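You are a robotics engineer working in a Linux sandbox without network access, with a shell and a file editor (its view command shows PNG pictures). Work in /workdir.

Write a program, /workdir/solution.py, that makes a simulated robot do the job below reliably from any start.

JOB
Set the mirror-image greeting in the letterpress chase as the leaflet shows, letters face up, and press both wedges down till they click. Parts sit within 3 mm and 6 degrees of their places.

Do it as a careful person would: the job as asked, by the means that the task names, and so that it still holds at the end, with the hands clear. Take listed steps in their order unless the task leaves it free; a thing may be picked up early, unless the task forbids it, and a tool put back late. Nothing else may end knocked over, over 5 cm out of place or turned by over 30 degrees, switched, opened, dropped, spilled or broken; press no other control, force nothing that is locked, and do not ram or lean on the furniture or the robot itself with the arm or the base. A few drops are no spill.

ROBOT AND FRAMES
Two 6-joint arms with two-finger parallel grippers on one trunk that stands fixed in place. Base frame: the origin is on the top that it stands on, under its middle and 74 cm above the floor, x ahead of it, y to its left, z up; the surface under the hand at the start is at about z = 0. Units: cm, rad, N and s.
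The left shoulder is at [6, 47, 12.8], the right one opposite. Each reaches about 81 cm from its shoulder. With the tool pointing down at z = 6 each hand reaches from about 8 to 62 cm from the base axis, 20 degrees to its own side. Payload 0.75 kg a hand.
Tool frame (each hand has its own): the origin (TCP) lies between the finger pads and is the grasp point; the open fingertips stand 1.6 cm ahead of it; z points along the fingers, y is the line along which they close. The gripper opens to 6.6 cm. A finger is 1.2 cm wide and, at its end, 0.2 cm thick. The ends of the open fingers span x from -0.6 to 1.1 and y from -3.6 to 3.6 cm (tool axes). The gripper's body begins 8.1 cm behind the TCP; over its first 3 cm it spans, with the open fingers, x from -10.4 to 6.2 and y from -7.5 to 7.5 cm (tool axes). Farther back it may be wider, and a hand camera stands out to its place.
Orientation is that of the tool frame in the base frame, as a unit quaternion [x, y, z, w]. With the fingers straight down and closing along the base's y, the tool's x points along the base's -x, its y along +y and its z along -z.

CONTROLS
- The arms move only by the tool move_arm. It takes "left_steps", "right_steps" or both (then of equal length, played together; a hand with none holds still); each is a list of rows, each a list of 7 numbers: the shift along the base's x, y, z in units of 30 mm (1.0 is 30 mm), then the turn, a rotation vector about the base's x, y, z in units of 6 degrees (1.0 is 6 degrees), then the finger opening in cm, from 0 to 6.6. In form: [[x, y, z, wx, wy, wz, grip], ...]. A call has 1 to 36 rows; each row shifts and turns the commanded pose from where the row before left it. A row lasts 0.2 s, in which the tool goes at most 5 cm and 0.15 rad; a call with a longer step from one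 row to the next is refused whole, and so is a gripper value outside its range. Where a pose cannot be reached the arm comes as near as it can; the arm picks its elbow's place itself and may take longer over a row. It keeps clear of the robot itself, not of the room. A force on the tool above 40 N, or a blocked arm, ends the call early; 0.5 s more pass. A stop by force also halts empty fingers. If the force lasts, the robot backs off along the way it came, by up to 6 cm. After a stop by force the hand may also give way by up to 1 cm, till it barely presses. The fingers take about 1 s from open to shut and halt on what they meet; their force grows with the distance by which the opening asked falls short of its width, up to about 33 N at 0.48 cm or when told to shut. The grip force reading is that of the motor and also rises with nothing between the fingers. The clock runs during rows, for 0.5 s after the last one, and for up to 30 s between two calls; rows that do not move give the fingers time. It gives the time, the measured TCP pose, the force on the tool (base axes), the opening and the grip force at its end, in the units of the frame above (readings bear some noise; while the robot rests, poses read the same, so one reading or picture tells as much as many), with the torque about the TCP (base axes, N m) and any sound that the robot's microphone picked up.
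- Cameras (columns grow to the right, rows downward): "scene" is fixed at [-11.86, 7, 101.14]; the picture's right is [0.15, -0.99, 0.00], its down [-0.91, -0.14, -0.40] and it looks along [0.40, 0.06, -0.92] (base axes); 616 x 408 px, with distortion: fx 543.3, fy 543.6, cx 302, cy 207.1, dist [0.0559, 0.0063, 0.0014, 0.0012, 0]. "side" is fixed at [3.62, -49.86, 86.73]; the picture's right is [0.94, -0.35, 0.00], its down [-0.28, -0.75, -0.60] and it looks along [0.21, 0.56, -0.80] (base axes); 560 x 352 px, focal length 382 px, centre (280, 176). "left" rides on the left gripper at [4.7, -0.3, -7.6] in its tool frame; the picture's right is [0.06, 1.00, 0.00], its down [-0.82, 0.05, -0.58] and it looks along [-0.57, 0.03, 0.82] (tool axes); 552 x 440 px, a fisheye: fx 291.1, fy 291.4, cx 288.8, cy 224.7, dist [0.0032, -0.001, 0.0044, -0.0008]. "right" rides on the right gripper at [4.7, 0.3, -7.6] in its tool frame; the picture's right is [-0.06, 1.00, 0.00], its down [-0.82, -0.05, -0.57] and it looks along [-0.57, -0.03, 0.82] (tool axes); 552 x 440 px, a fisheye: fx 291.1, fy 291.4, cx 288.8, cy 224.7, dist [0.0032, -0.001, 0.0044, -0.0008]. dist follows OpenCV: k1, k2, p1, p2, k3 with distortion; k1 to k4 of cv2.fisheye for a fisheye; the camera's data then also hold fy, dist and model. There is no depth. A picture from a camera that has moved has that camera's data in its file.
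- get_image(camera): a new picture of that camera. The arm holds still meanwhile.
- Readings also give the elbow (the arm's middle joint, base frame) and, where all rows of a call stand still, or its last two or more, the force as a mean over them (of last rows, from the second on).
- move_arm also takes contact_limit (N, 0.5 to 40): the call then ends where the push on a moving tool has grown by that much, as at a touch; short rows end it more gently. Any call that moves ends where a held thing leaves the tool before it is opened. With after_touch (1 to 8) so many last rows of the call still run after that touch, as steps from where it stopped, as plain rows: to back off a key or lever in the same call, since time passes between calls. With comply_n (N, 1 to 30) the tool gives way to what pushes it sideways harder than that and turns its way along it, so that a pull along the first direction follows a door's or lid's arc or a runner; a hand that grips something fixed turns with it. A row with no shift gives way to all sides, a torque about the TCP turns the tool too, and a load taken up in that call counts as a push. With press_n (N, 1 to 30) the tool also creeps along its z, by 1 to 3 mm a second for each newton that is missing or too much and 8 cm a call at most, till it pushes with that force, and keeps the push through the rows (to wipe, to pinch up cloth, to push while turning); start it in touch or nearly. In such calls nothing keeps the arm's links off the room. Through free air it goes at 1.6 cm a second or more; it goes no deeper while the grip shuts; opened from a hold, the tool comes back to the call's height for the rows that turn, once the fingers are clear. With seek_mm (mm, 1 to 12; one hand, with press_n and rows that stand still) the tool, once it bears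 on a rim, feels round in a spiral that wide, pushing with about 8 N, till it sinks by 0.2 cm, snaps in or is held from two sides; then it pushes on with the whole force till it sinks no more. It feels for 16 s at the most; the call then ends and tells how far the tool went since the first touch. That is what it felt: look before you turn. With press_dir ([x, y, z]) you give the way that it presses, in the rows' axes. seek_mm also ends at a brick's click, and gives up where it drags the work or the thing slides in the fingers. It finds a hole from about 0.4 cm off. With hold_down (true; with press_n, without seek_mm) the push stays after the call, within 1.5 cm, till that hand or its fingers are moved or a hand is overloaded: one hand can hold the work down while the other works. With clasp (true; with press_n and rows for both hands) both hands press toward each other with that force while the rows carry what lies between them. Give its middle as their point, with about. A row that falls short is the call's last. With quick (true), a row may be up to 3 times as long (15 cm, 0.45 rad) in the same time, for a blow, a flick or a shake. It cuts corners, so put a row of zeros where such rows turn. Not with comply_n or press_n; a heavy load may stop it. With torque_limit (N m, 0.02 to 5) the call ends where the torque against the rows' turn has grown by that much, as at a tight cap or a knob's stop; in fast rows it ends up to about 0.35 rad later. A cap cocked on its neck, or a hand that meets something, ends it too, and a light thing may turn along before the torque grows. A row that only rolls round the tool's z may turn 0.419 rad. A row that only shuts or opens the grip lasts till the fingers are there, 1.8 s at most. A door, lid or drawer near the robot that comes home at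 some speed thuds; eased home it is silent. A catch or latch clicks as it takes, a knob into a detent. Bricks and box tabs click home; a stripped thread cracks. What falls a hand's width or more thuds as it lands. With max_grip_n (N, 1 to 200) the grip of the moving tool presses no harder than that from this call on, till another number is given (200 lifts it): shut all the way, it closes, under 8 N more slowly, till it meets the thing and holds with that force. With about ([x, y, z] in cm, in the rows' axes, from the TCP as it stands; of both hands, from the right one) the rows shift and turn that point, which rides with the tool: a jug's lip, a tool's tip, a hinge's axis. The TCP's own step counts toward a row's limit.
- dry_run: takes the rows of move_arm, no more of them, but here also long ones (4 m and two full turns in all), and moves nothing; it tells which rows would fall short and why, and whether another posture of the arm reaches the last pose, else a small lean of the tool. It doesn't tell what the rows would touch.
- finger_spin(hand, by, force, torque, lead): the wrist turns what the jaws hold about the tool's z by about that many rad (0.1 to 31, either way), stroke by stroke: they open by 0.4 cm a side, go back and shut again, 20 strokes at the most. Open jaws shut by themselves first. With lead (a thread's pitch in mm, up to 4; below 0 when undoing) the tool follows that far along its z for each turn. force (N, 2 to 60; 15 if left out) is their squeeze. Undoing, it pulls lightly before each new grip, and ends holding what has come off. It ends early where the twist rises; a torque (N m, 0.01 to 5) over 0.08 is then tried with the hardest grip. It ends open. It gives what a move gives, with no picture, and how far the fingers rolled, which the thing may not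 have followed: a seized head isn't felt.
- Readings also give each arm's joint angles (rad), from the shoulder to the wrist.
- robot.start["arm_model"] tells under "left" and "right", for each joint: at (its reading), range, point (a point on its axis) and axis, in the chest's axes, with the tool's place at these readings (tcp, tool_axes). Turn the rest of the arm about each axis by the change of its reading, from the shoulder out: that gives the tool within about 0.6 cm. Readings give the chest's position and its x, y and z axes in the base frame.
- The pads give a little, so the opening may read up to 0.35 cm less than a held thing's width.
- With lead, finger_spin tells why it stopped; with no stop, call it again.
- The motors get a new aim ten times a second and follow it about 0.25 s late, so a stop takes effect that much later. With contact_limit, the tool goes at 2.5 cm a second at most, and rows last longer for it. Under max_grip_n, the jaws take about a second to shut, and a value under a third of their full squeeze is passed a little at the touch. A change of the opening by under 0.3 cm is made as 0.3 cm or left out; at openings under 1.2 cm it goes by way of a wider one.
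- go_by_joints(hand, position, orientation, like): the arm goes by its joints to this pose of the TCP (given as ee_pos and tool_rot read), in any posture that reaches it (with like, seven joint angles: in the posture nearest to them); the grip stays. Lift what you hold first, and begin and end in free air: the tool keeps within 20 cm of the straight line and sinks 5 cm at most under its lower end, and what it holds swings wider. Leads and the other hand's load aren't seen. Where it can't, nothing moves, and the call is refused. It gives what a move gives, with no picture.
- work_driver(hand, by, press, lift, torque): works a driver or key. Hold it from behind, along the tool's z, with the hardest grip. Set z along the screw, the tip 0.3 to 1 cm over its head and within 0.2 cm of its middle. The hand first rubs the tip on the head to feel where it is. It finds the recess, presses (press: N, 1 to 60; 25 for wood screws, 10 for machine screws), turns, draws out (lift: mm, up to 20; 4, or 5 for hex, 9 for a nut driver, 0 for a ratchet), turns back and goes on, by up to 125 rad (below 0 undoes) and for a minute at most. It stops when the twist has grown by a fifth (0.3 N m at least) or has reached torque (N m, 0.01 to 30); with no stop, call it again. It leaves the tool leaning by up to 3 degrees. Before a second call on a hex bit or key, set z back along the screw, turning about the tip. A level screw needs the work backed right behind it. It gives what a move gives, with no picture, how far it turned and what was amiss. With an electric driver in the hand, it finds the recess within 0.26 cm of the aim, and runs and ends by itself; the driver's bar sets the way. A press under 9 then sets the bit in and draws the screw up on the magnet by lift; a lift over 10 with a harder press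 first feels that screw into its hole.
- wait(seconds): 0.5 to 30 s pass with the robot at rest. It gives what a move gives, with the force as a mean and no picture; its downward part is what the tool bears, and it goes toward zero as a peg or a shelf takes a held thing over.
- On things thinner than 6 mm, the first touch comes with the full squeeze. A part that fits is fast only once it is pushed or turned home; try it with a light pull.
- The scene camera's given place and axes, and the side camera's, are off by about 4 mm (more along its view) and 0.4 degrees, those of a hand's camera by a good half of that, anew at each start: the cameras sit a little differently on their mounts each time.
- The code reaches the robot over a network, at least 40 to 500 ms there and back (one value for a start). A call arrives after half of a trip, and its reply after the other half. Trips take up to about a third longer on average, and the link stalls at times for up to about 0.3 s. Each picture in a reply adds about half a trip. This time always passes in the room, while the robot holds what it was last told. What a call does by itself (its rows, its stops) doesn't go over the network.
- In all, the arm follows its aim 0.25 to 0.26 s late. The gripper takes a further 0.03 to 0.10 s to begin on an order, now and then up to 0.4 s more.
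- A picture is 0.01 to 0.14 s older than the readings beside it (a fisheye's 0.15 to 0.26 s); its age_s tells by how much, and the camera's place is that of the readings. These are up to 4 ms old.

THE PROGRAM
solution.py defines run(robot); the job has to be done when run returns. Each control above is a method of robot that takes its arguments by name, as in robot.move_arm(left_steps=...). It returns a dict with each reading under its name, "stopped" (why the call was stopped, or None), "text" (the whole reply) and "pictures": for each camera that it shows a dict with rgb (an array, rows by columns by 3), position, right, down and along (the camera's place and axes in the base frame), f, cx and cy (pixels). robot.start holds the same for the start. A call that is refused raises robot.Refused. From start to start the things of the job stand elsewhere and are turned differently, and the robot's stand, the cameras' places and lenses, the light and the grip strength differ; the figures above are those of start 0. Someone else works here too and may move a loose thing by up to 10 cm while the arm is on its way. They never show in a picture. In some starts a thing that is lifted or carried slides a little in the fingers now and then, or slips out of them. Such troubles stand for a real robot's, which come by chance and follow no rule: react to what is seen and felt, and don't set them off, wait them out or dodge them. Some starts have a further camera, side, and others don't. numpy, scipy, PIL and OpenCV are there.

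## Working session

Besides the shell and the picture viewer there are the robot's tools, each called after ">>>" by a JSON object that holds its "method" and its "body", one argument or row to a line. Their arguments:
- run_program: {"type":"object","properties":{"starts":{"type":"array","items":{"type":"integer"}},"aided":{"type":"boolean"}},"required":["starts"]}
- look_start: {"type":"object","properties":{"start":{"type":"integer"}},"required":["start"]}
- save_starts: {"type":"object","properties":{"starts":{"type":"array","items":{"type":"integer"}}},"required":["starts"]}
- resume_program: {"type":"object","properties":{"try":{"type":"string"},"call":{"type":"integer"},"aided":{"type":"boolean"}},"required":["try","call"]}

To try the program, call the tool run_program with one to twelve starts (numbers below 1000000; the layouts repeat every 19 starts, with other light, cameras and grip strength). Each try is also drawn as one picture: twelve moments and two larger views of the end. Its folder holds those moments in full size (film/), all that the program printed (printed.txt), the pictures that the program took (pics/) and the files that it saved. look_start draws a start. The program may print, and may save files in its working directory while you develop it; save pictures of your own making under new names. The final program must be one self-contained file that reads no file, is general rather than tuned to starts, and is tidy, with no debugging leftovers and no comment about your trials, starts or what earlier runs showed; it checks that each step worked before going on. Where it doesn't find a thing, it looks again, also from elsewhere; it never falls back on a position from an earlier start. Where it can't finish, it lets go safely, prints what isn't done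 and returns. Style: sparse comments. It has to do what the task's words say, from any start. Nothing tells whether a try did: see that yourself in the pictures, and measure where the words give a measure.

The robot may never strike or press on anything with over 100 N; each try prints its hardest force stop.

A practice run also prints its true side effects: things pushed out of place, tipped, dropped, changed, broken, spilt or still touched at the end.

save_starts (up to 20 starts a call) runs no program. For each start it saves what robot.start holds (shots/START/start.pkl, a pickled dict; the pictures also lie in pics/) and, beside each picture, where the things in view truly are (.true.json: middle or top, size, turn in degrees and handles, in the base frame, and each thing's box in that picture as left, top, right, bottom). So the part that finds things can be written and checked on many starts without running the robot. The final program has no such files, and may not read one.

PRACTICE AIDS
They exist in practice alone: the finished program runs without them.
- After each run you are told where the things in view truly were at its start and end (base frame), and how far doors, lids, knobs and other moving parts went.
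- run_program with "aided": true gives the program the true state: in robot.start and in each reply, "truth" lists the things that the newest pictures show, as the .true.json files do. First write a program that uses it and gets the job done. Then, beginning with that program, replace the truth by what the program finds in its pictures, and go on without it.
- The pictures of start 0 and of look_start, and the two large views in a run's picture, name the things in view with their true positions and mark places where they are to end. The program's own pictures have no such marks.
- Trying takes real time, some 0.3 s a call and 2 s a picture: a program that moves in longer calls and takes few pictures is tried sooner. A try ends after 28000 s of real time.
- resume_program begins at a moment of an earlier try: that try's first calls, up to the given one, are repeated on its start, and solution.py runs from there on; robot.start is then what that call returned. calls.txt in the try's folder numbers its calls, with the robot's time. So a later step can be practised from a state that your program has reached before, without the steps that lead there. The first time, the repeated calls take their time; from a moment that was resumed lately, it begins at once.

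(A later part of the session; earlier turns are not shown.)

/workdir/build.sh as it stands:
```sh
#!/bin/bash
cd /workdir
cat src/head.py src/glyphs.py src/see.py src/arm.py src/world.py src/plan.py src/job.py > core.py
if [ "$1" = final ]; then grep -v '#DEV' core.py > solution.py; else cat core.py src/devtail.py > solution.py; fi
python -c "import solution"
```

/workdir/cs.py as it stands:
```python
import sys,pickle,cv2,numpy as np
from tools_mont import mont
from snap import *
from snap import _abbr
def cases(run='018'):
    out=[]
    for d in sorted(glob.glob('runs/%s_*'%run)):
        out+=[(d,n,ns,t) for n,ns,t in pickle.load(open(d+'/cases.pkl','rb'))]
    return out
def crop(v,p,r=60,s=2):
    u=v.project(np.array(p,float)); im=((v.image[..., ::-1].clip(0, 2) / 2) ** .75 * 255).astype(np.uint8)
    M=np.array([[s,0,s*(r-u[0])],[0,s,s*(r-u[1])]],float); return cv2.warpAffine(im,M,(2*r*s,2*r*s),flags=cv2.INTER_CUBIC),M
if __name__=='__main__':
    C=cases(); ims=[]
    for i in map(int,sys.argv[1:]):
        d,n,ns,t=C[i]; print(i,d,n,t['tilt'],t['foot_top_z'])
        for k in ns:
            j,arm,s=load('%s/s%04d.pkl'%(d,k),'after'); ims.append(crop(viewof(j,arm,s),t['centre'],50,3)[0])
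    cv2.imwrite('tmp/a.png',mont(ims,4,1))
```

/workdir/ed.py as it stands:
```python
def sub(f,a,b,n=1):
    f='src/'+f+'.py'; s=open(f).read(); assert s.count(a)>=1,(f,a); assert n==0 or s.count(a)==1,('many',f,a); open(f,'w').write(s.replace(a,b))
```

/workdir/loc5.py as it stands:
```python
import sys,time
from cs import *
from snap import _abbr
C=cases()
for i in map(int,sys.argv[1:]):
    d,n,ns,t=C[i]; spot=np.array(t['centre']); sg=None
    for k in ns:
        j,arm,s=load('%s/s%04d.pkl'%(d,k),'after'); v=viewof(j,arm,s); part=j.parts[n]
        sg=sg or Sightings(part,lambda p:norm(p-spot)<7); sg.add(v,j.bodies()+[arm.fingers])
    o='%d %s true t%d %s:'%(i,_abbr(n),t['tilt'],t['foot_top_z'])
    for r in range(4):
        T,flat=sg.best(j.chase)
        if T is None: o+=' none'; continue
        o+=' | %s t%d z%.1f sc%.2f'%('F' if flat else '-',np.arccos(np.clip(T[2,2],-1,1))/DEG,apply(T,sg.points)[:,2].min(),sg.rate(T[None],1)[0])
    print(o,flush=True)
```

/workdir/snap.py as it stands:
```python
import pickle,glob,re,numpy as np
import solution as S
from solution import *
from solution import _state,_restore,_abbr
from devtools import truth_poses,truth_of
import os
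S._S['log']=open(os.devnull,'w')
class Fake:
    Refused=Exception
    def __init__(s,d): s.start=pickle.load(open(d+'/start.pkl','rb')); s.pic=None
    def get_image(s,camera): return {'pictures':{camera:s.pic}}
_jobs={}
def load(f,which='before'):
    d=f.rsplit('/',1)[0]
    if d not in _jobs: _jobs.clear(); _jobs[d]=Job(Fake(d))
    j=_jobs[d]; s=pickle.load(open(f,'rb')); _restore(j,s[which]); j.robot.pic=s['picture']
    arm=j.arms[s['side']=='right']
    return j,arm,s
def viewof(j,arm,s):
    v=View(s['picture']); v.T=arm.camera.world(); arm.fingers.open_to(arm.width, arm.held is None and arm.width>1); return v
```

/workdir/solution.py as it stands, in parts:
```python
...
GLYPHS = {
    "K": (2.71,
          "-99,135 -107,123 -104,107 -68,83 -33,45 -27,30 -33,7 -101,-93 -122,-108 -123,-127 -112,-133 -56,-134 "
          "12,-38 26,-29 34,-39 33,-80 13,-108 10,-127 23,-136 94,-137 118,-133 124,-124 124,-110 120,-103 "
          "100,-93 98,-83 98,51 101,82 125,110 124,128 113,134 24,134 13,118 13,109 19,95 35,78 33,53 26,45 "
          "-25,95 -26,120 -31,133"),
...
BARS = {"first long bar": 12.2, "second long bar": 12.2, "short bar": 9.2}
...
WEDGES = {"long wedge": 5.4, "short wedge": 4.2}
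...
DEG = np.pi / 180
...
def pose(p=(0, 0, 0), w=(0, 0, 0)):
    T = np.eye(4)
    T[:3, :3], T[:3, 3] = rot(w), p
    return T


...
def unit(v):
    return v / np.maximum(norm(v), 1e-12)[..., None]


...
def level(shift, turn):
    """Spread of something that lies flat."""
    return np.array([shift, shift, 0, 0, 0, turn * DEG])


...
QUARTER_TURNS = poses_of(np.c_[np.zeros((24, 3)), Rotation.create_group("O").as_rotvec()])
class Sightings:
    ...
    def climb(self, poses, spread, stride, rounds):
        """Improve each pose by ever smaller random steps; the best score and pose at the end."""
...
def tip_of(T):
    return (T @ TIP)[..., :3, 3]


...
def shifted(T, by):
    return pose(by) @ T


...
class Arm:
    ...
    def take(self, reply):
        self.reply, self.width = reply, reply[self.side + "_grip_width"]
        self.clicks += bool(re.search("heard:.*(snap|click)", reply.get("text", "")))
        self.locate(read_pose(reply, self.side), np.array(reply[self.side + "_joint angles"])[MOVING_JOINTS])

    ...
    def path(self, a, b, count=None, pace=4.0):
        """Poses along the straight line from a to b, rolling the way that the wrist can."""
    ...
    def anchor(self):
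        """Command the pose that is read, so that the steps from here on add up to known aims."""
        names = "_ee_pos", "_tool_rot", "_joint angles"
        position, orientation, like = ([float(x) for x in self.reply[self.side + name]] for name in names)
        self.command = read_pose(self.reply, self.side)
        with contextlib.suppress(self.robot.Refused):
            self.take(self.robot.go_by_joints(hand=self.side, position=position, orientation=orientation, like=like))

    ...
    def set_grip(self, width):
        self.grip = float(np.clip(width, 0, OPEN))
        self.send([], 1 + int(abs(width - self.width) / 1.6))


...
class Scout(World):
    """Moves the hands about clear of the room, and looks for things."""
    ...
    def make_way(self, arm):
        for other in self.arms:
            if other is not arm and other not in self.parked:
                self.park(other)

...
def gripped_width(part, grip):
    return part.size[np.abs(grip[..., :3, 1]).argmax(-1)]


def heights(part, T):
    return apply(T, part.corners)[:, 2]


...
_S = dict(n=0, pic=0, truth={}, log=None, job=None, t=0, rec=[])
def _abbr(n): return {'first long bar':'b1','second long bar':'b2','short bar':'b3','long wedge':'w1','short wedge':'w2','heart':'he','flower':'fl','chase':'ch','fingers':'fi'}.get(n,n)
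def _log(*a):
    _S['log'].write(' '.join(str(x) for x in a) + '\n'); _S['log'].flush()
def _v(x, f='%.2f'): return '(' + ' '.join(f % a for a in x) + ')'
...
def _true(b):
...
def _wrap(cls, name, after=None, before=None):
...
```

```bash
cd /workdir && python - <<'E'
from ed import sub
sub('see','''        _, T = self.climb(T @ QUARTER_TURNS, 0.3, 4, 10)
''','''        for spread in (0.7, 0.3):
            _, T = self.climb(T @ QUARTER_TURNS, spread, 4, 10)
''')
sub('see','if score < 0.15:','if score < 0.2:')
sub('devtail',"'press', 'park', 'inspect', 'right',","'press', 'park', 'inspect', 'retrieve',")
sub('devtail',"_wrap(Job, '__init__'","""def _found(j, r, c, part):
    T, flat = r; saved = part.T; part.T = T; t = _true(part); part.T = saved
    _log('  FOUND', _abbr(part.name), 'flat' if flat else 'aloft', _v((T @ part.middle)[:3, 3]), 't%.0f' % (np.arccos(np.clip(T[2, 2], -1, 1)) / DEG), 'z', _v(heights(part, T)[[heights(part, T).argmin(), heights(part, T).argmax()]]), 'true', t and (_v(t[1]['centre']), t[1]['tilt'], t[1]['foot_top_z']))
_wrap(Scout, 'find_fallen', _found)
_wrap(Job, 'turning_plans', lambda j, r, c, part: _log('  turning', [(round(float(p[0]), 1), p[1].side[0], 'w%.1f' % gripped_width(part, p[2]), 't%.0f' % (np.arccos(np.clip(p[4][2, 2], -1, 1)) / DEG)) for p in r]))
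_wrap(Job, '__init__'""")
E
cat > src/exp_slip.py <<'E'

_travel = Scout.travel
def _slipping(self, arm, goal, grip=None):
    if not hasattr(self, 'dice'):
        self.dice = np.random.default_rng(int(abs(self.robot.start["left_ee_pos"][0] * 1000 + self.robot.start["right_ee_pos"][1] * 7700)))
        self.doomed = [self.dice.choice(list(GLYPHS)[:6]), self.dice.choice(list(GLYPHS)[5:]), self.dice.choice(list(BARS)), self.dice.choice(list(WEDGES))]
    part, rng = arm.held, self.dice
    if not (part and part.name in self.doomed and _S.get('step') == 'insert'): return _travel(self, arm, goal, grip)
    self.doomed.remove(part.name)
    self.make_way(arm)
    poses = arm.path(arm.T, goal, pace=3.5)
    k = int(rng.integers(max(1, len(poses) - 3), len(poses))) if rng.random() < 0.6 else int(rng.integers(1, len(poses)))
    T = poses[k].copy()
    if rng.random() < 0.5: T[:2, 3] += rng.normal(0, 2, 2)
    if rng.random() < 0.4: T = pose(tip_of(T) + Z, unit(np.r_[rng.normal(0, 1, 2), 0]) * 28 * DEG * (part.name not in BARS)) @ shifted(T, -tip_of(T))
    d = unit((goal - arm.T)[:3, 3] * [1, 1, 0])
    _travel(self, arm, shifted(T, -d * 5.5))
    w = arm.width + 1.2
    rows = [[*(d * s / 3), 0, 0, 0, g] for s, g in ((3.5, 0), (3.5, w), (3.5, w), (0, w))]
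    arm.take(self.robot.move_arm(**{arm.side + '_steps': rows})); arm.grip = w; arm.anchor(); arm.set_grip(0)
    _log('FORCED', _abbr(part.name), 'width %.2f' % arm.width)
    return False
Scout.travel = _slipping
E
./build.sh; (python loc5.py 39 > tmp/l1.txt 2>&1 & python loc5.py 35 0 > tmp/l2.txt 2>&1; wait); cat tmp/l1.txt tmp/l2.txt; cat src/exp_slip.py >> solution.py; python -c "import solution"; cat sumlog.py | head -40
```

```text
39 T true t0 [2.0, 4.3]: | - t93 z1.7 sc0.53 | - t90 z1.5 sc0.52 | - t1 z2.1 sc0.69 | - t1 z2.0 sc0.69
35 w1 true t0 [3.1, 5.2]: | - t2 z3.0 sc1.16 | - t0 z3.0 sc1.15 | - t2 z3.0 sc1.16 | - t102 z2.8 sc1.13
0 w1 true t0 [3.1, 5.2]: | - t1 z3.0 sc1.18 | - t0 z3.0 sc1.18 | - t1 z3.0 sc1.18 | - t98 z2.9 sc1.15
import sys,glob,re
for d in sorted(glob.glob(f'runs/{sys.argv[1]}_*')):
    L=open(d+'/log.txt').read().split('\n'); o=[]; cur=None
    for l in L:
        m=re.match(r'#(\d+) t\d+ (\w+) ?(.*)',l)
        if m:
            n,k,r=m.groups(); w=r.split()
            if k=='SET':
                if w[0]!=cur: o.append('| '+w[0]+'@'+n); cur=w[0]
            elif k=='PICK': o.append('p'+w[0][0])
            elif k=='SHOVE': o.append('sh')
            elif k=='INSERT': o.append('i')
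            elif k=='PRESS': o.append('| PRESS')
            elif k not in('RELEASE','PARK','INSPECT'): o.append(k+'@'+n)
            elif k=='INSPECT' and cur: o.append('?')
        elif 'says' in l:
            m=re.search(r'#(\d+) (\w+) says: (.*)',l); t=m[3]
            o.append('SNAP' if t=='heard: snap' else '[dry]' if m[2]=='dry_run' else '[%s %s]'%(m[1],t[:90]))
        elif 'UNSEEN' in l: o.append('u'+re.search(r'#(\d+)',l)[1])
        elif l.startswith('END'):
            m=re.search(r'true\((\S+) (\S+) (\S+)\) y(\S+) t(\S+)',l)
            if m and (max(abs(float(m[i])) for i in (1,2,3))>.24 or abs(float(m[4]))>3 or float(m[5])>3): o.append('BAD '+l[4:])
        elif 'Error' in l: o.append(l)
    print(d[5:],' '.join(o))
```

```bash
cd /workdir && python - <<'E'
from ed import sub
sub('see','''    def climb(self, poses, spread, stride, rounds):''','''    def climb(self, poses, spread, stride):''')
sub('see','for _ in range(rounds):','for _ in range(15):')
sub('see','0, 0.8 * spread','0, 0.86 * spread')
sub('see','[:50]], 0.7, 8, 10)','[:50]], 0.7, 8)')
sub('see','''        for spread in (0.7, 0.3):
            _, T = self.climb(T @ QUARTER_TURNS, spread, 4, 10)
''','''        for spread in (0.6, 0.3):
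            _, T = self.climb(T @ QUARTER_TURNS, spread, 4)
''')
sub('see','T[None], 0.12, 1, 14)','T[None], 0.1, 1)')
sub('see','level(0.15, 0.15 / DEG), 1, 7)','level(0.2, 0.2 / DEG), 1)')
E
./build.sh; export OMP_NUM_THREADS=1; time (python loc5.py 39 12 > tmp/l1.txt 2>&1 & python loc5.py 35 0 > tmp/l2.txt 2>&1; wait); cat tmp/l1.txt tmp/l2.txt; cat src/exp_slip.py >> solution.py; python -c "import solution"
```

```text
39 T true t0 [2.0, 4.3]: | - t1 z2.0 sc0.69 | - t0 z2.1 sc0.69 | - t1 z2.0 sc0.69 | - t1 z2.0 sc0.69
12 Y true t0 [0.8, 3.1]: | F t0 z0.8 sc0.54 | F t0 z0.8 sc0.53 | F t0 z0.8 sc0.53 | F t0 z0.8 sc0.54
35 w1 true t0 [3.1, 5.2]: | - t102 z2.8 sc1.13 | - t102 z2.8 sc1.13 | - t102 z2.8 sc1.13 | - t102 z2.8 sc1.13
0 w1 true t0 [3.1, 5.2]: | - t1 z3.0 sc1.18 | - t0 z3.0 sc1.18 | - t0 z3.0 sc1.18 | - t1 z3.0 sc1.18
real	1m15.820s
user	2m19.232s
sys	0m5.720s
```

>>> {"method": "run_program", "body": {
  "starts": [300,301,302,303,304,305,306,307],
  "aided": true
}}

```text
start 300: the program ran to its end; ended at 1244 s after 733 calls; force stops 0; side effects: none; picture: runs/019_start300/film.png
truly, at the start (base frame, cm): letterpress chase middle [33.8, 1.7, 1.0], turned -98.0 degrees; type letter k block middle [38.3, 25.1, 1.2], turned -137.0 degrees; type letter n block middle [34.1, 42.4, 1.2], turned 124.0 degrees; type letter a block middle [47.7, 8.1, 1.2], turned -154.0 degrees; type letter h block middle [50.9, 32.2, 1.2], turned 142.0 degrees; type letter t block middle [45.7, -8.5, 1.2], turned 84.0 degrees; heart ornament middle [42.4, 31.2, 1.2], turned 123.0 degrees; type letter u block middle [37.9, 19.9, 1.2], turned -117.0 degrees; type letter o block middle [17.0, 33.1, 1.2], turned 1.0 degrees; type letter y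 block middle [22.0, 24.7, 1.2], turned -27.0 degrees; flower ornament middle [23.4, 16.0, 1.2], turned 64.0 degrees; long spacing bar middle [43.8, -19.5, 0.8], turned -71.0 degrees; long spacing bar middle [15.5, -27.2, 0.8], turned -156.0 degrees; short spacing bar middle [18.3, -0.8, 0.8], turned -24.0 degrees; long locking wedge middle [46.0, -1.5, 1.1], turned 78.0 degrees; short locking wedge middle [26.8, -19.0, 1.1], turned -153.0 degrees
truly, at the end (base frame, cm): letterpress chase middle [33.8, 1.7, 1.0], turned -98.0 degrees; type letter k block middle [39.1, 7.9, 2.0], turned -98.0 degrees; type letter n block middle [38.7, 5.3, 2.0], turned -98.0 degrees; type letter a block middle [38.4, 2.9, 2.0], turned -98.0 degrees; type letter h block middle [38.0, 0.4, 2.0], turned 82.0 degrees; type letter t block middle [37.7, -1.8, 2.0], turned -98.0 degrees; heart ornament middle [34.5, 8.5, 2.0], turned -99.0 degrees; type letter u block middle [34.1, 6.0, 2.0], turned -99.0 degrees; type letter o block middle [33.8, 3.9, 2.0], turned 81.0 degrees; type letter y block middle [33.4, 1.7, 2.0], turned -99.0 degrees; flower ornament middle [33.0, -0.8, 2.0], turned -99.0 degrees; long spacing bar middle [36.0, 3.5, 1.6], turned 81.0 degrees; long spacing bar middle [31.5, 4.1, 1.6], turned 81.0 degrees; short spacing bar middle [34.3, -3.3, 1.6], turned 172.0 degrees; long locking wedge middle [29.4, 4.4, 1.9], turned 81.0 degrees; short locking wedge middle [34.0, -5.4, 1.9], turned -98.0 degrees
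Done: the form is set and both wedges have clicked.
calls 733 sim 1244 real 1176 cpu 223

start 301: the program ran to its end; ended at 1555 s after 784 calls; force stops 0; side effects: none; picture: runs/019_start301/film.png
truly, at the start (base frame, cm): letterpress chase middle [30.5, 4.0, 1.0], turned -164.0 degrees; type letter k block middle [20.6, 25.4, 1.2], turned 52.0 degrees; type letter n block middle [16.3, 30.3, 1.2], turned 94.0 degrees; type letter a block middle [34.7, 23.2, 1.2], turned -87.0 degrees; type letter h block middle [42.5, 25.6, 1.2], turned 20.0 degrees; type letter t block middle [26.5, 38.4, 1.2], turned -27.0 degrees; heart ornament middle [22.2, 17.5, 1.2], turned 68.0 degrees; type letter u block middle [39.2, 41.8, 1.2], turned -150.0 degrees; type letter o block middle [36.1, 34.7, 1.2], turned -93.0 degrees; type letter y block middle [35.4, 18.6, 1.2], turned 79.0 degrees; flower ornament middle [46.4, 18.3, 1.2], turned 54.0 degrees; long spacing bar middle [44.4, -1.6, 0.8], turned 90.0 degrees; long spacing bar middle [22.9, -28.3, 0.8], turned 158.0 degrees; short spacing bar middle [37.7, -22.2, 0.8], turned -13.0 degrees; long locking wedge middle [25.4, -12.1, 1.1], turned -90.0 degrees; short locking wedge middle [47.8, -22.4, 1.1], turned 173.0 degrees
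truly, at the end (base frame, cm): letterpress chase middle [30.7, 3.7, 1.0], turned -165.0 degrees; type letter k block middle [38.3, 1.2, 2.0], turned -165.0 degrees; type letter n block middle [35.8, 0.6, 2.0], turned -165.0 degrees; type letter a block middle [33.5, -0.1, 2.0], turned -165.0 degrees; type letter h block middle [31.1, -0.7, 2.0], turned 15.0 degrees; type letter t block middle [28.9, -1.3, 2.0], turned -165.0 degrees; heart ornament middle [37.1, 5.7, 2.0], turned -165.0 degrees; type letter u block middle [34.7, 5.1, 2.0], turned -165.0 degrees; type letter o block middle [32.6, 4.5, 2.0], turned 15.0 degrees; type letter y block middle [30.5, 4.0, 2.0], turned -165.0 degrees; flower ornament middle [28.1, 3.3, 2.0], turned 15.0 degrees; long spacing bar middle [33.2, 2.3, 1.6], turned 15.0 degrees; long spacing bar middle [32.0, 6.8, 1.6], turned -165.0 degrees; short spacing bar middle [26.3, 1.3, 1.6], turned 105.0 degrees; long locking wedge middle [31.4, 8.8, 1.9], turned 15.0 degrees; short locking wedge middle [24.2, 0.8, 1.9], turned -165.0 degrees
Done: the form is set and both wedges have clicked.
calls 784 sim 1555 real 1471 cpu 254

start 302: the program ran to its end; ended at 693 s after 259 calls; force stops 0; side effects: none; picture: runs/019_start302/film.png
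truly, at the start (base frame, cm): letterpress chase middle [31.9, 5.0, 1.0], turned -90.0 degrees; type letter k block middle [31.1, 25.0, 1.2], turned 13.0 degrees; type letter n block middle [31.1, 41.7, 1.2], turned 42.0 degrees; type letter a block middle [44.6, 18.8, 1.2], turned -130.0 degrees; type letter h block middle [25.3, 23.4, 1.2], turned 20.0 degrees; type letter t block middle [12.2, 3.0, 1.2], turned -139.0 degrees; heart ornament middle [37.7, 34.2, 1.2], turned 133.0 degrees; type letter u block middle [42.5, 5.0, 1.2], turned 148.0 degrees; type letter o block middle [48.8, 32.7, 1.2], turned -12.0 degrees; type letter y block middle [20.7, 36.8, 1.2], turned 91.0 degrees; flower ornament middle [21.9, 29.8, 1.2], turned -152.0 degrees; long spacing bar middle [16.6, -24.3, 0.8], turned 4.0 degrees; long spacing bar middle [37.7, -15.9, 0.8], turned -61.0 degrees; short spacing bar middle [53.6, -23.5, 0.8], turned -111.0 degrees; long locking wedge middle [21.6, -11.6, 1.1], turned -41.0 degrees; short locking wedge middle [19.9, 1.4, 1.1], turned -54.0 degrees
truly, at the end (base frame, cm): letterpress chase middle [31.9, 5.0, 1.0], turned -90.0 degrees; type letter k block middle [36.3, 11.8, 2.0], turned -90.0 degrees; type letter n block middle [27.6, -18.2, 1.2], turned 60.0 degrees; type letter a block middle [44.6, 18.8, 1.2], turned -130.0 degrees; type letter h block middle [25.3, 23.4, 1.2], turned 20.0 degrees; type letter t block middle [12.2, 3.0, 1.2], turned -139.0 degrees; heart ornament middle [37.7, 34.2, 1.2], turned 133.0 degrees; type letter u block middle [42.5, 5.0, 1.2], turned 148.0 degrees; type letter o block middle [48.8, 32.7, 1.2], turned -12.0 degrees; type letter y block middle [20.7, 36.8, 1.2], turned 91.0 degrees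; flower ornament middle [21.9, 29.8, 1.2], turned -152.0 degrees; long spacing bar middle [16.6, -24.3, 0.8], turned 4.0 degrees; long spacing bar middle [37.7, -15.9, 0.8], turned -61.0 degrees; short spacing bar middle [53.6, -23.5, 0.8], turned -111.0 degrees; long locking wedge middle [21.6, -11.6, 1.1], turned -41.0 degrees; short locking wedge middle [19.9, 1.4, 1.1], turned -54.0 degrees
Stopped: could not find the N
Not done: the N is not in its place; the A is not in its place; the H is not in its place; the T is not in its place; the first long bar is not in its place; the heart is not in its place; the U is not in its place; the O is not in its place; the Y is not in its place; the flower is not in its place; the second long bar is not in its place; the short bar is not in its place; the long wedge is not in its place; the short wedge is not in its place; the long wedge has not clicked; the short wedge has not clicked
calls 259 sim 693 real 613 cpu 160

start 303: the program ran to its end; ended at 1611 s after 800 calls; force stops 0; side effects: none; picture: runs/019_start303/film.png
truly, at the start (base frame, cm): letterpress chase middle [21.9, 0.0, 1.0], turned -90.0 degrees; type letter k block middle [12.3, -16.7, 1.2], turned 84.0 degrees; type letter n block middle [37.7, -0.7, 1.2], turned -168.0 degrees; type letter a block middle [34.9, 29.3, 1.2], turned -96.0 degrees; type letter h block middle [16.2, 35.9, 1.2], turned 23.0 degrees; type letter t block middle [36.0, 15.7, 1.2], turned -99.0 degrees; heart ornament middle [8.7, 6.5, 1.2], turned 138.0 degrees; type letter u block middle [29.7, 20.0, 1.2], turned 15.0 degrees; type letter o block middle [16.7, 14.5, 1.2], turned 142.0 degrees; type letter y block middle [24.8, 30.4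, 1.2], turned 16.0 degrees; flower ornament middle [8.4, -3.5, 1.2], turned 121.0 degrees; long spacing bar middle [23.0, -30.9, 0.8], turned -3.0 degrees; long spacing bar middle [37.3, -21.3, 0.8], turned 98.0 degrees; short spacing bar middle [20.3, -14.4, 0.8], turned -33.0 degrees; long locking wedge middle [20.9, -21.9, 1.1], turned -25.0 degrees; short locking wedge middle [35.6, -6.8, 1.1], turned 90.0 degrees
truly, at the end (base frame, cm): letterpress chase middle [21.9, 0.0, 1.0], turned -90.0 degrees; type letter k block middle [26.3, 6.9, 2.0], turned -90.0 degrees; type letter n block middle [26.3, 4.3, 2.0], turned -90.0 degrees; type letter a block middle [26.3, 1.8, 2.0], turned -90.0 degrees; type letter h block middle [26.3, -0.6, 2.0], turned -90.0 degrees; type letter t block middle [26.3, -3.0, 2.0], turned -90.0 degrees; heart ornament middle [21.7, 6.9, 2.0], turned -90.0 degrees; type letter u block middle [21.7, 4.4, 2.0], turned -90.0 degrees; type letter o block middle [21.7, 2.2, 2.0], turned 90.0 degrees; type letter y block middle [21.7, 0.0, 2.0], turned -90.0 degrees; flower ornament middle [21.7, -2.6, 2.0], turned -90.0 degrees; long spacing bar middle [19.4, 2.1, 1.6], turned -90.0 degrees; long spacing bar middle [24.0, 2.1, 1.6], turned 90.0 degrees; short spacing bar middle [23.2, -4.8, 1.6], turned -180.0 degrees; long locking wedge middle [17.2, 2.0, 1.9], turned 90.0 degrees; short locking wedge middle [23.1, -6.9, 1.9], turned -91.0 degrees
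Done: the form is set and both wedges have clicked.
calls 800 sim 1611 real 1431 cpu 252

start 304: the program ran to its end; ended at 1541 s after 764 calls; force stops 0; side effects: none; picture: runs/019_start304/film.png
truly, at the start (base frame, cm): letterpress chase middle [33.0, -1.2, 1.0], turned -95.0 degrees; type letter k block middle [42.8, 28.1, 1.2], turned -162.0 degrees; type letter n block middle [50.6, 30.7, 1.2], turned 90.0 degrees; type letter a block middle [19.4, 37.4, 1.2], turned -25.0 degrees; type letter h block middle [17.7, 12.8, 1.2], turned -48.0 degrees; type letter t block middle [36.7, 16.2, 1.2], turned -40.0 degrees; heart ornament middle [12.7, 19.9, 1.2], turned 39.0 degrees; type letter u block middle [13.1, 25.7, 1.2], turned -13.0 degrees; type letter o block middle [28.6, 22.3, 1.2], turned -144.0 degrees; type letter y block middle [46.7, 7.7, 1.2], turned -7.0 degrees; flower ornament middle [45.7, -11.1, 1.2], turned -171.0 degrees; long spacing bar middle [9.6, -20.2, 0.8], turned -107.0 degrees; long spacing bar middle [38.3, -20.3, 0.8], turned -137.0 degrees; short spacing bar middle [37.1, -27.7, 0.8], turned -177.0 degrees; long locking wedge middle [26.7, -16.8, 1.1], turned 20.0 degrees; short locking wedge middle [17.0, 2.3, 1.1], turned -48.0 degrees
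truly, at the end (base frame, cm): letterpress chase middle [33.0, -1.2, 1.0], turned -95.0 degrees; type letter k block middle [38.0, 5.2, 2.0], turned -95.0 degrees; type letter n block middle [37.7, 2.6, 2.0], turned -95.0 degrees; type letter a block middle [37.5, 0.2, 2.0], turned -95.0 degrees; type letter h block middle [37.3, -2.3, 2.0], turned 85.0 degrees; type letter t block middle [37.1, -4.6, 2.0], turned -95.0 degrees; heart ornament middle [33.4, 5.6, 2.0], turned -95.0 degrees; type letter u block middle [33.2, 3.1, 2.0], turned -95.0 degrees; type letter o block middle [33.0, 0.9, 2.0], turned 85.0 degrees; type letter y block middle [32.8, -1.2, 2.0], turned -95.0 degrees; flower ornament middle [32.6, -3.8, 2.0], turned -95.0 degrees; long spacing bar middle [30.7, 1.1, 1.6], turned -95.0 degrees; long spacing bar middle [35.3, 0.7, 1.6], turned -95.0 degrees; short spacing bar middle [33.8, -6.2, 1.6], turned 175.0 degrees; long locking wedge middle [28.5, 1.2, 1.9], turned 85.0 degrees; short locking wedge middle [33.6, -8.3, 1.9], turned -94.0 degrees
Done: the form is set and both wedges have clicked.
calls 764 sim 1540 real 1326 cpu 224

start 305: the program ran to its end; ended at 1197 s after 698 calls; force stops 0; side effects: none; picture: runs/019_start305/film.png
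truly, at the start (base frame, cm): letterpress chase middle [15.8, 12.8, 1.0], turned 10.0 degrees; type letter k block middle [22.9, 25.7, 1.2], turned 165.0 degrees; type letter n block middle [43.4, 32.8, 1.2], turned 170.0 degrees; type letter a block middle [29.0, 34.1, 1.2], turned -9.0 degrees; type letter h block middle [48.8, 36.0, 1.2], turned -106.0 degrees; type letter t block middle [28.6, 24.8, 1.2], turned 72.0 degrees; heart ornament middle [36.7, 16.2, 1.2], turned -77.0 degrees; type letter u block middle [12.7, 25.2, 1.2], turned 121.0 degrees; type letter o block middle [35.2, 42.4, 1.2], turned -154.0 degrees; type letter y block middle [23.7, 33.7, 1.2], turned 70.0 degrees; flower ornament middle [39.3, 7.6, 1.2], turned 95.0 degrees; long spacing bar middle [30.9, -6.6, 0.8], turned -35.0 degrees; long spacing bar middle [30.7, 15.7, 0.8], turned -107.0 degrees; short spacing bar middle [47.0, -18.2, 0.8], turned -135.0 degrees; long locking wedge middle [31.6, 3.8, 1.1], turned -71.0 degrees; short locking wedge middle [21.1, -11.7, 1.1], turned 11.0 degrees
truly, at the end (base frame, cm): letterpress chase middle [15.8, 12.8, 1.0], turned 10.0 degrees; type letter k block middle [8.3, 16.0, 2.0], turned 10.0 degrees; type letter n block middle [10.9, 16.4, 2.0], turned 10.0 degrees; type letter a block middle [13.3, 16.8, 2.0], turned 10.0 degrees; type letter h block middle [15.7, 17.3, 2.0], turned -170.0 degrees; type letter t block middle [18.0, 17.7, 2.0], turned 10.0 degrees; heart ornament middle [9.1, 11.5, 2.0], turned 10.0 degrees; type letter u block middle [11.5, 11.9, 2.0], turned 10.0 degrees; type letter o block middle [13.7, 12.2, 2.0], turned -170.0 degrees; type letter y block middle [15.8, 12.6, 2.0], turned 10.0 degrees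; flower ornament middle [18.3, 13.0, 2.0], turned 10.0 degrees; long spacing bar middle [13.4, 14.5, 1.6], turned 10.0 degrees; long spacing bar middle [14.2, 10.0, 1.6], turned -170.0 degrees; short spacing bar middle [20.3, 14.9, 1.6], turned -80.0 degrees; long locking wedge middle [14.6, 7.9, 1.9], turned 10.0 degrees; short locking wedge middle [22.4, 15.2, 1.9], turned 9.0 degrees
Done: the form is set and both wedges have clicked.
calls 698 sim 1197 real 1157 cpu 214

start 306: the program ran to its end; ended at 2203 s after 1165 calls; force stops 0; side effects: none; picture: runs/019_start306/film.png
truly, at the start (base frame, cm): letterpress chase middle [29.1, -0.7, 1.0], turned 29.0 degrees; type letter k block middle [41.8, 20.7, 1.2], turned -123.0 degrees; type letter n block middle [34.4, 19.3, 1.2], turned -169.0 degrees; type letter a block middle [22.3, 14.9, 1.2], turned 72.0 degrees; type letter h block middle [41.2, 13.9, 1.2], turned 74.0 degrees; type letter t block middle [29.3, 15.2, 1.2], turned 58.0 degrees; heart ornament middle [23.0, 28.7, 1.2], turned 153.0 degrees; type letter u block middle [11.6, 30.1, 1.2], turned 90.0 degrees; type letter o block middle [34.7, 34.0, 1.2], turned 88.0 degrees; type letter y block middle [45.0, -1.9, 1.2], turned 144.0 degrees; flower ornament middle [41.1, 31.4, 1.2], turned 77.0 degrees; long spacing bar middle [29.6, -31.4, 0.8], turned -7.0 degrees; long spacing bar middle [44.7, -16.5, 0.8], turned 88.0 degrees; short spacing bar middle [60.0, -25.6, 0.8], turned 28.0 degrees; long locking wedge middle [33.5, -18.4, 1.1], turned -93.0 degrees; short locking wedge middle [22.6, -23.4, 1.1], turned 105.0 degrees
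truly, at the end (base frame, cm): letterpress chase middle [29.1, -0.7, 1.0], turned 29.0 degrees; type letter k block middle [21.0, -0.1, 2.0], turned 29.0 degrees; type letter n block middle [23.3, 1.1, 2.0], turned 29.0 degrees; type letter a block middle [25.4, 2.3, 2.0], turned 29.0 degrees; type letter h block middle [27.6, 3.5, 2.0], turned 29.0 degrees; type letter t block middle [29.6, 4.6, 2.0], turned 29.0 degrees; heart ornament middle [23.2, -4.1, 2.0], turned 29.0 degrees; type letter u block middle [25.4, -2.9, 2.0], turned 29.0 degrees; type letter o block middle [27.4, -1.9, 2.0], turned -151.0 degrees; type letter y block middle [29.3, -1.0, 2.0], turned 29.0 degrees; flower ornament middle [31.5, 0.4, 2.0], turned 29.0 degrees; long spacing bar middle [30.0, -10.0, 1.1], turned 27.0 degrees; long spacing bar middle [26.3, 0.2, 1.6], turned 29.0 degrees; short spacing bar middle [60.0, -25.6, 0.8], turned 28.0 degrees; long locking wedge middle [33.5, -18.4, 1.1], turned -93.0 degrees; short locking wedge middle [22.6, -23.4, 1.1], turned 105.0 degrees
Stopped: too many steps went wrong
Not done: the second long bar is not in its place; the short bar is not in its place; the long wedge is not in its place; the short wedge is not in its place; the long wedge has not clicked; the short wedge has not clicked
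calls 1165 sim 2203 real 1794 cpu 327

start 307: the program ran to its end; ended at 1184 s after 687 calls; force stops 0; side effects: none; picture: runs/019_start307/film.png
truly, at the start (base frame, cm): letterpress chase middle [28.6, 5.8, 1.0], turned -155.0 degrees; type letter k block middle [47.2, 36.1, 1.2], turned 117.0 degrees; type letter n block middle [46.6, -3.9, 1.2], turned -120.0 degrees; type letter a block middle [13.2, 14.9, 1.2], turned -14.0 degrees; type letter h block middle [45.8, 30.7, 1.2], turned 105.0 degrees; type letter t block middle [19.7, 34.8, 1.2], turned -150.0 degrees; heart ornament middle [26.0, 29.6, 1.2], turned -158.0 degrees; type letter u block middle [34.2, 20.4, 1.2], turned 110.0 degrees; type letter o block middle [19.2, -13.9, 1.2], turned 3.0 degrees; type letter y block middle [41.6, 22.7, 1.2], turned 141.0 degrees; flower ornament middle [17.5, 21.3, 1.2], turned 76.0 degrees; long spacing bar middle [33.5, -22.7, 0.8], turned -4.0 degrees; long spacing bar middle [51.1, -31.0, 0.8], turned -2.0 degrees; short spacing bar middle [42.3, -12.1, 0.8], turned 176.0 degrees; long locking wedge middle [15.4, -23.3, 1.1], turned 104.0 degrees; short locking wedge middle [27.3, -30.1, 1.1], turned 158.0 degrees
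truly, at the end (base frame, cm): letterpress chase middle [28.6, 5.8, 1.0], turned -155.0 degrees; type letter k block middle [36.7, 4.8, 2.0], turned -155.0 degrees; type letter n block middle [34.3, 3.7, 2.0], turned -155.0 degrees; type letter a block middle [32.1, 2.6, 2.0], turned -155.0 degrees; type letter h block middle [29.9, 1.6, 2.0], turned -155.0 degrees; type letter t block middle [27.8, 0.6, 2.0], turned -155.0 degrees; heart ornament middle [34.7, 8.9, 2.0], turned -155.0 degrees; type letter u block middle [32.4, 7.9, 2.0], turned -155.0 degrees; type letter o block middle [30.5, 7.0, 2.0], turned -155.0 degrees; type letter y block middle [28.5, 6.0, 2.0], turned -155.0 degrees; flower ornament middle [26.2, 4.9, 2.0], turned -155.0 degrees; long spacing bar middle [31.4, 4.8, 1.6], turned -155.0 degrees; long spacing bar middle [29.4, 9.0, 1.6], turned 25.0 degrees; short spacing bar middle [24.7, 2.6, 1.6], turned -64.0 degrees; long locking wedge middle [28.4, 10.9, 1.9], turned -155.0 degrees; short locking wedge middle [22.9, 1.7, 1.9], turned 26.0 degrees
Done: the form is set and both wedges have clicked.
calls 687 sim 1184 real 1100 cpu 180
```

```bash
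cd /workdir && cat > slips.sh <<'E'
for d in runs/$1_*; do echo "== $d"; grep -E "FORCED|FOUND|turning|OVERVIEW|left the tool|Error|out of reach|ABANDON|CONFIRM" $d/log.txt | sed -n "2,${2:-30}p" | cut -c1-170; done
E
bash slips.sh 019 26
```

```text
== runs/019_start300
FORCED K width 0.00
  FOUND K flat (33.76 21.53 1.50) t90 z (0.00 3.00) true ('(33.20 21.20 1.50)', 90, [0.0, 3.0])
  turning [(-3.0, 'l', 'w2.7', 't20'), (1023.5, 'r', 'w2.1', 't90')]
  FOUND K flat (14.92 27.00 1.05) t0 z (0.23 2.10) true ('(14.50 26.70 1.20)', 0, [0.0, 2.3])
FORCED fl width 0.00
  FOUND fl aloft (30.07 3.35 2.42) t25 z (1.02 4.03) true ('(29.60 3.00 2.50)', 28, [0.8, 4.2])
  turning [(-9.1, 'l', 'w2.9', 't7'), (-5.9, 'r', 'w2.9', 't7')]
  FOUND fl flat (21.00 20.94 1.05) t0 z (0.23 2.10) true ('(20.60 20.60 1.20)', 0, [0.0, 2.3])
FORCED b3 width 0.00
  FOUND b3 aloft (29.34 -2.30 2.46) t92 z (0.72 4.20) true ('(28.80 -2.60 2.50)', 11, [0.8, 4.2])
  turning [(5.2, 'r', 'w1.6', 't90'), (6.0, 'l', 'w1.6', 't90')]
  FOUND b3 flat (18.15 -23.85 0.80) t90 z (0.00 1.60) true ('(17.60 -24.20 0.80)', 0, [0.0, 1.6])
FORCED w2 width 0.00
  FOUND w2 flat (32.97 -10.28 1.20) t90 z (-0.00 2.40) true ('(32.40 -10.70 1.20)', 90, [0.0, 2.4])
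  turning [(-0.7, 'r', 'w4.2', 't20'), (0.6, 'l', 'w4.2', 't20')]
  FOUND w2 flat (15.15 14.97 1.05) t0 z (0.23 2.11) true ('(14.70 14.70 1.10)', 0, [0.0, 2.1])
== runs/019_start301
#33 t69 OVERVIEW
FORCED A width 0.00
  FOUND A flat (29.36 5.03 2.00) t180 z (0.95 2.82) true ('(33.40 6.10 6.80)', 28, [4.9, 8.7])
  turning [(13.8, 'l', 'w3.0', 't110'), (16.3, 'r', 'w3.0', 't124')]
  FOUND A flat (18.07 26.82 1.19) t90 z (-0.00 2.37) true ('(18.00 26.80 1.20)', 90, [0.0, 2.4])
  turning [(6.8, 'l', 'w3.0', 't90'), (1035.8, 'r', 'w3.0', 't97')]
  FOUND A flat (36.07 27.04 1.19) t90 z (0.00 2.37) true ('(36.00 27.00 1.20)', 90, [0.0, 2.4])
  turning [(2.8, 'l', 'w3.0', 't41'), (1040.7, 'r', 'w2.1', 't90')]
  FOUND A flat (31.24 26.39 1.06) t0 z (0.23 2.11) true ('(31.30 26.30 1.20)', 0, [0.0, 2.3])
FORCED fl width 0.00
  FOUND fl aloft (30.26 8.86 2.59) t141 z (0.79 4.22) true ('(30.40 8.90 2.40)', 140, [0.6, 4.3])
  turning [(11.4, 'l', 'w2.9', 't97'), (20.3, 'r', 'w2.9', 't117')]
  FOUND fl flat (24.06 14.99 1.50) t90 z (0.00 3.00) true ('(24.20 14.90 1.50)', 90, [0.0, 3.0])
  turning [(2.2, 'l', 'w2.9', 't41'), (14.9, 'r', 'w2.1', 't90')]
  FOUND fl flat (18.54 16.98 1.05) t0 z (0.23 2.10) true ('(18.70 16.80 1.20)', 0, [0.0, 2.3])
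FORCED b2 width 0.00
  FOUND b2 aloft (32.12 0.75 3.84) t177 z (2.96 4.49) true ('(32.40 0.80 3.90)', 0, [3.1, 4.7])
  turning [(5.5, 'r', 'w1.6', 't180'), (15.3, 'l', 'w1.6', 't173')]
  FOUND b2 flat (18.01 -24.01 0.80) t90 z (0.00 1.60) true ('(18.60 -24.20 0.80)', 0, [0.0, 1.6])
FORCED w2 width 0.00
  FOUND w2 flat (32.03 -6.52 1.06) t0 z (0.23 2.13) true ('(32.50 -6.70 1.10)', 0, [0.0, 2.1])
#728 t1460 CONFIRM b3
== runs/019_start302
#33 t66 OVERVIEW
   #74 move_arm says: left hand out of reach, approached as far as the arm can: row 2 (row 2: joint 5 at its end (1 is at the shoulder); short by 2.5 cm and 0.0 rad)
FORCED N width 0.00
  FOUND N flat (32.89 5.87 2.04) t90 z (0.80 3.28) true ('(33.40 5.70 2.00)', 90, [0.8, 3.3])
  turning [(-3.0, 'r', 'w3.0', 't20'), (2.0, 'l', 'w3.0', 't34')]
  FOUND N aloft (37.30 -29.98 5.20) t98 z (3.37 6.99) true ('(27.60 -18.20 1.20)', 0, [0.0, 2.3])
  turning [(21.6, 'r', 'w3.0', 't104'), (1065.5, 'l', 'w3.0', 't110')]
  FOUND N aloft (49.65 -34.98 3.37) t148 z (1.60 4.94) true ('(27.60 -18.20 1.20)', 0, [0.0, 2.3])
  turning [(60.9, 'r', 'w3.0', 't131'), (1203.9, 'l', 'w3.0', 't97')]
== runs/019_start303
FORCED N width 0.00
  FOUND N flat (24.33 1.50 2.30) t90 z (0.80 3.80) true ('(24.60 1.80 2.30)', 90, [0.8, 3.8])
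  turning [(-3.0, 'l', 'w2.5', 't20'), (-3.0, 'r', 'w2.5', 't20')]
  FOUND N flat (21.21 21.11 1.05) t0 z (0.23 2.10) true ('(21.60 21.30 1.20)', 0, [0.0, 2.3])
FORCED O width 0.00
  FOUND O aloft (17.04 6.74 2.58) t152 z (0.91 4.04) true ('(17.50 7.00 2.50)', 149, [0.7, 4.2])
  turning [(12.4, 'l', 'w2.1', 't97'), (13.2, 'r', 'w2.1', 't97')]
  FOUND O flat (18.23 27.05 1.50) t90 z (-0.00 3.00) true ('(18.60 27.40 1.50)', 90, [0.0, 3.0])
  turning [(8.7, 'l', 'w2.1', 't90'), (1037.0, 'r', 'w2.1', 't97')]
  FOUND O flat (27.02 15.07 1.50) t90 z (0.00 3.00) true ('(27.40 15.40 1.50)', 90, [0.0, 3.0])
  turning [(2.0, 'l', 'w2.1', 't41'), (15.1, 'r', 'w2.1', 't90')]
  FOUND O flat (18.54 14.31 1.05) t0 z (0.23 2.10) true ('(19.00 14.50 1.20)', 0, [0.0, 2.3])
FORCED b2 width 0.00
  FOUND b2 aloft (18.49 -7.81 2.77) t92 z (0.91 4.63) true ('(19.10 -7.70 2.70)', 11, [0.8, 4.6])
  turning [(5.0, 'l', 'w1.6', 't90'), (1033.5, 'r', 'w1.6', 't90')]
  FOUND b2 flat (34.43 26.22 0.80) t90 z (-0.00 1.60) true ('(34.80 26.60 0.80)', 0, [0.0, 1.6])
FORCED w2 width 0.00
  FOUND w2 aloft (26.76 -8.69 3.02) t1 z (2.14 4.12) true ('(27.40 -8.50 3.10)', 0, [2.0, 4.1])
  turning [(-9.9, 'r', 'w4.2', 't0'), (-8.3, 'l', 'w4.2', 't7')]
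  FOUND w2 flat (23.85 -18.17 1.05) t0 z (0.23 2.11) true ('(24.50 -18.00 1.10)', 0, [0.0, 2.1])
== runs/019_start304
#35 t73 OVERVIEW
#116 t204 CONFIRM A
FORCED T width 0.00
  FOUND T flat (37.32 12.30 1.00) t90 z (-0.00 2.00) true ('(37.00 12.80 1.00)', 90, [0.0, 2.0])
  turning [(-2.6, 'l', 'w3.0', 't20'), (12.8, 'r', 'w3.0', 't97')]
#215 t412 ABANDON left
  FOUND T flat (18.14 -18.14 1.05) t0 z (0.23 2.10) true ('(18.20 -18.00 1.20)', 0, [0.0, 2.3])
FORCED U width 0.00
  FOUND U flat (10.35 26.12 1.20) t180 z (0.15 2.02) true ('(11.10 27.70 6.90)', 28, [5.1, 8.7])
  turning [(13.5, 'l', 'w3.0', 't110'), (1023.8, 'r', 'w3.0', 't110')]
  FOUND U flat (44.79 24.57 1.12) t90 z (0.00 2.24) true ('(44.40 24.90 1.10)', 90, [0.0, 2.2])
  turning [(-0.3, 'l', 'w3.0', 't27'), (1057.3, 'r', 'w2.1', 't90')]
  FOUND U flat (23.96 14.75 1.05) t0 z (0.23 2.10) true ('(23.70 14.90 1.20)', 0, [0.0, 2.3])
#551 t1070 CONFIRM b2
FORCED b3 width 0.00
  FOUND b3 flat (34.73 -14.82 0.82) t92 z (-0.00 1.64) true ('(34.80 -14.50 0.80)', 0, [0.0, 1.6])
FORCED w1 width 0.00
  FOUND w1 aloft (32.26 -8.73 3.49) t94 z (1.91 4.95) true ('(32.30 -8.60 3.40)', 90, [2.0, 4.9])
  turning [(-0.7, 'r', 'w5.4', 't20'), (11.9, 'l', 'w2.1', 't90')]
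  FOUND w1 flat (15.23 15.11 1.05) t0 z (0.23 2.11) true ('(14.90 15.20 1.10)', 0, [0.0, 2.1])
== runs/019_start305
#33 t63 OVERVIEW
FORCED H width 0.00
  FOUND H flat (18.47 25.60 1.31) t90 z (-0.00 2.62) true ('(18.00 25.70 1.30)', 90, [0.0, 2.6])
  turning [(-2.9, 'l', 'w3.0', 't20'), (1031.9, 'r', 'w3.0', 't97')]
  FOUND H flat (36.18 26.87 1.05) t0 z (0.23 2.10) true ('(35.60 26.80 1.20)', 0, [0.0, 2.3])
FORCED Y width 0.00
  FOUND Y flat (21.10 29.46 1.12) t90 z (-0.00 2.23) true ('(20.40 29.40 1.10)', 90, [0.0, 2.2])
  turning [(-2.9, 'l', 'w3.0', 't20'), (1029.7, 'r', 'w3.0', 't20')]
  FOUND Y flat (14.51 -14.20 1.05) t0 z (0.23 2.10) true ('(13.80 -14.20 1.20)', 0, [0.0, 2.3])
FORCED b2 width 0.00
   #443 move_arm says: right hand out of reach, approached as far as the arm can: row 16 (row 16: the arm would meet the robot's body; short by 0.9 cm and 0.035 rad)
  FOUND b2 aloft (19.36 8.97 2.32) t79 z (0.83 3.85) true ('(18.70 8.90 2.40)', 34, [0.8, 4.1])
  turning [(9.6, 'l', 'w1.6', 't90'), (1020.7, 'r', 'w1.6', 't90')]
  FOUND b2 flat (33.02 -8.98 0.80) t90 z (-0.00 1.60) true ('(32.40 -9.10 0.80)', 0, [0.0, 1.6])
FORCED w2 width 0.00
  FOUND w2 aloft (23.88 8.90 2.65) t25 z (0.95 4.61) true ('(23.30 8.80 2.80)', 28, [0.7, 4.8])
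  turning [(-7.1, 'l', 'w2.4', 't0'), (0.8, 'r', 'w2.4', 't13')]
  FOUND w2 flat (32.94 11.90 1.05) t0 z (0.23 2.10) true ('(32.30 11.80 1.10)', 0, [0.0, 2.1])
== runs/019_start306
#30 t70 OVERVIEW
FORCED A width 0.00
  FOUND A flat (24.63 10.84 1.06) t0 z (0.23 2.11) true ('(24.60 11.30 1.20)', 0, [0.0, 2.3])
FORCED O width 0.00
  FOUND O aloft (28.78 3.60 4.27) t4 z (3.38 5.39) true ('(28.90 4.20 4.30)', 0, [3.1, 5.5])
  turning [(-10.0, 'l', 'w3.0', 't0'), (-9.1, 'r', 'w3.0', 't0')]
  FOUND O flat (21.03 21.01 1.05) t0 z (0.23 2.10) true ('(21.00 21.50 1.20)', 0, [0.0, 2.3])
FORCED b2 width 0.00
  FOUND b2 flat (29.84 -10.34 0.80) t90 z (-0.00 1.60) true ('(30.00 -10.00 1.10)', 44, [-0.1, 2.2])
#488 t981 CONFIRM b2
#494 t988 CONFIRM b2
#511 t1011 CONFIRM b2
#517 t1018 CONFIRM b2
#523 t1024 CONFIRM b2
#539 t1060 OVERVIEW
#583 t1135 CONFIRM b2
#609 t1190 CONFIRM b2
#616 t1198 CONFIRM b2
#622 t1205 CONFIRM b2
#628 t1211 CONFIRM b2
#634 t1217 CONFIRM b2
#640 t1223 CONFIRM b2
#646 t1230 CONFIRM b2
#652 t1236 CONFIRM b2
#658 t1242 CONFIRM b2
== runs/019_start307
FORCED T width 0.00
  FOUND T flat (26.96 3.84 1.85) t0 z (1.03 2.90) true ('(26.80 4.00 2.00)', 0, [0.8, 3.1])
FORCED O width 0.00
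  FOUND O flat (24.62 -10.56 1.50) t90 z (-0.00 3.00) true ('(24.50 -10.40 1.50)', 90, [0.0, 3.0])
  turning [(-2.9, 'r', 'w2.1', 't20'), (10.5, 'l', 'w2.1', 't90')]
  FOUND O flat (14.90 14.93 1.05) t0 z (0.23 2.10) true ('(14.70 15.00 1.20)', 0, [0.0, 2.3])
FORCED b2 width 0.00
  FOUND b2 flat (47.27 -23.66 0.80) t90 z (0.00 1.60) true ('(46.90 -23.60 0.80)', 90, [0.0, 1.6])
FORCED w2 width 0.00
  FOUND w2 flat (22.81 -6.42 1.05) t0 z (0.23 2.11) true ('(22.50 -6.30 1.10)', 0, [0.0, 2.1])
```

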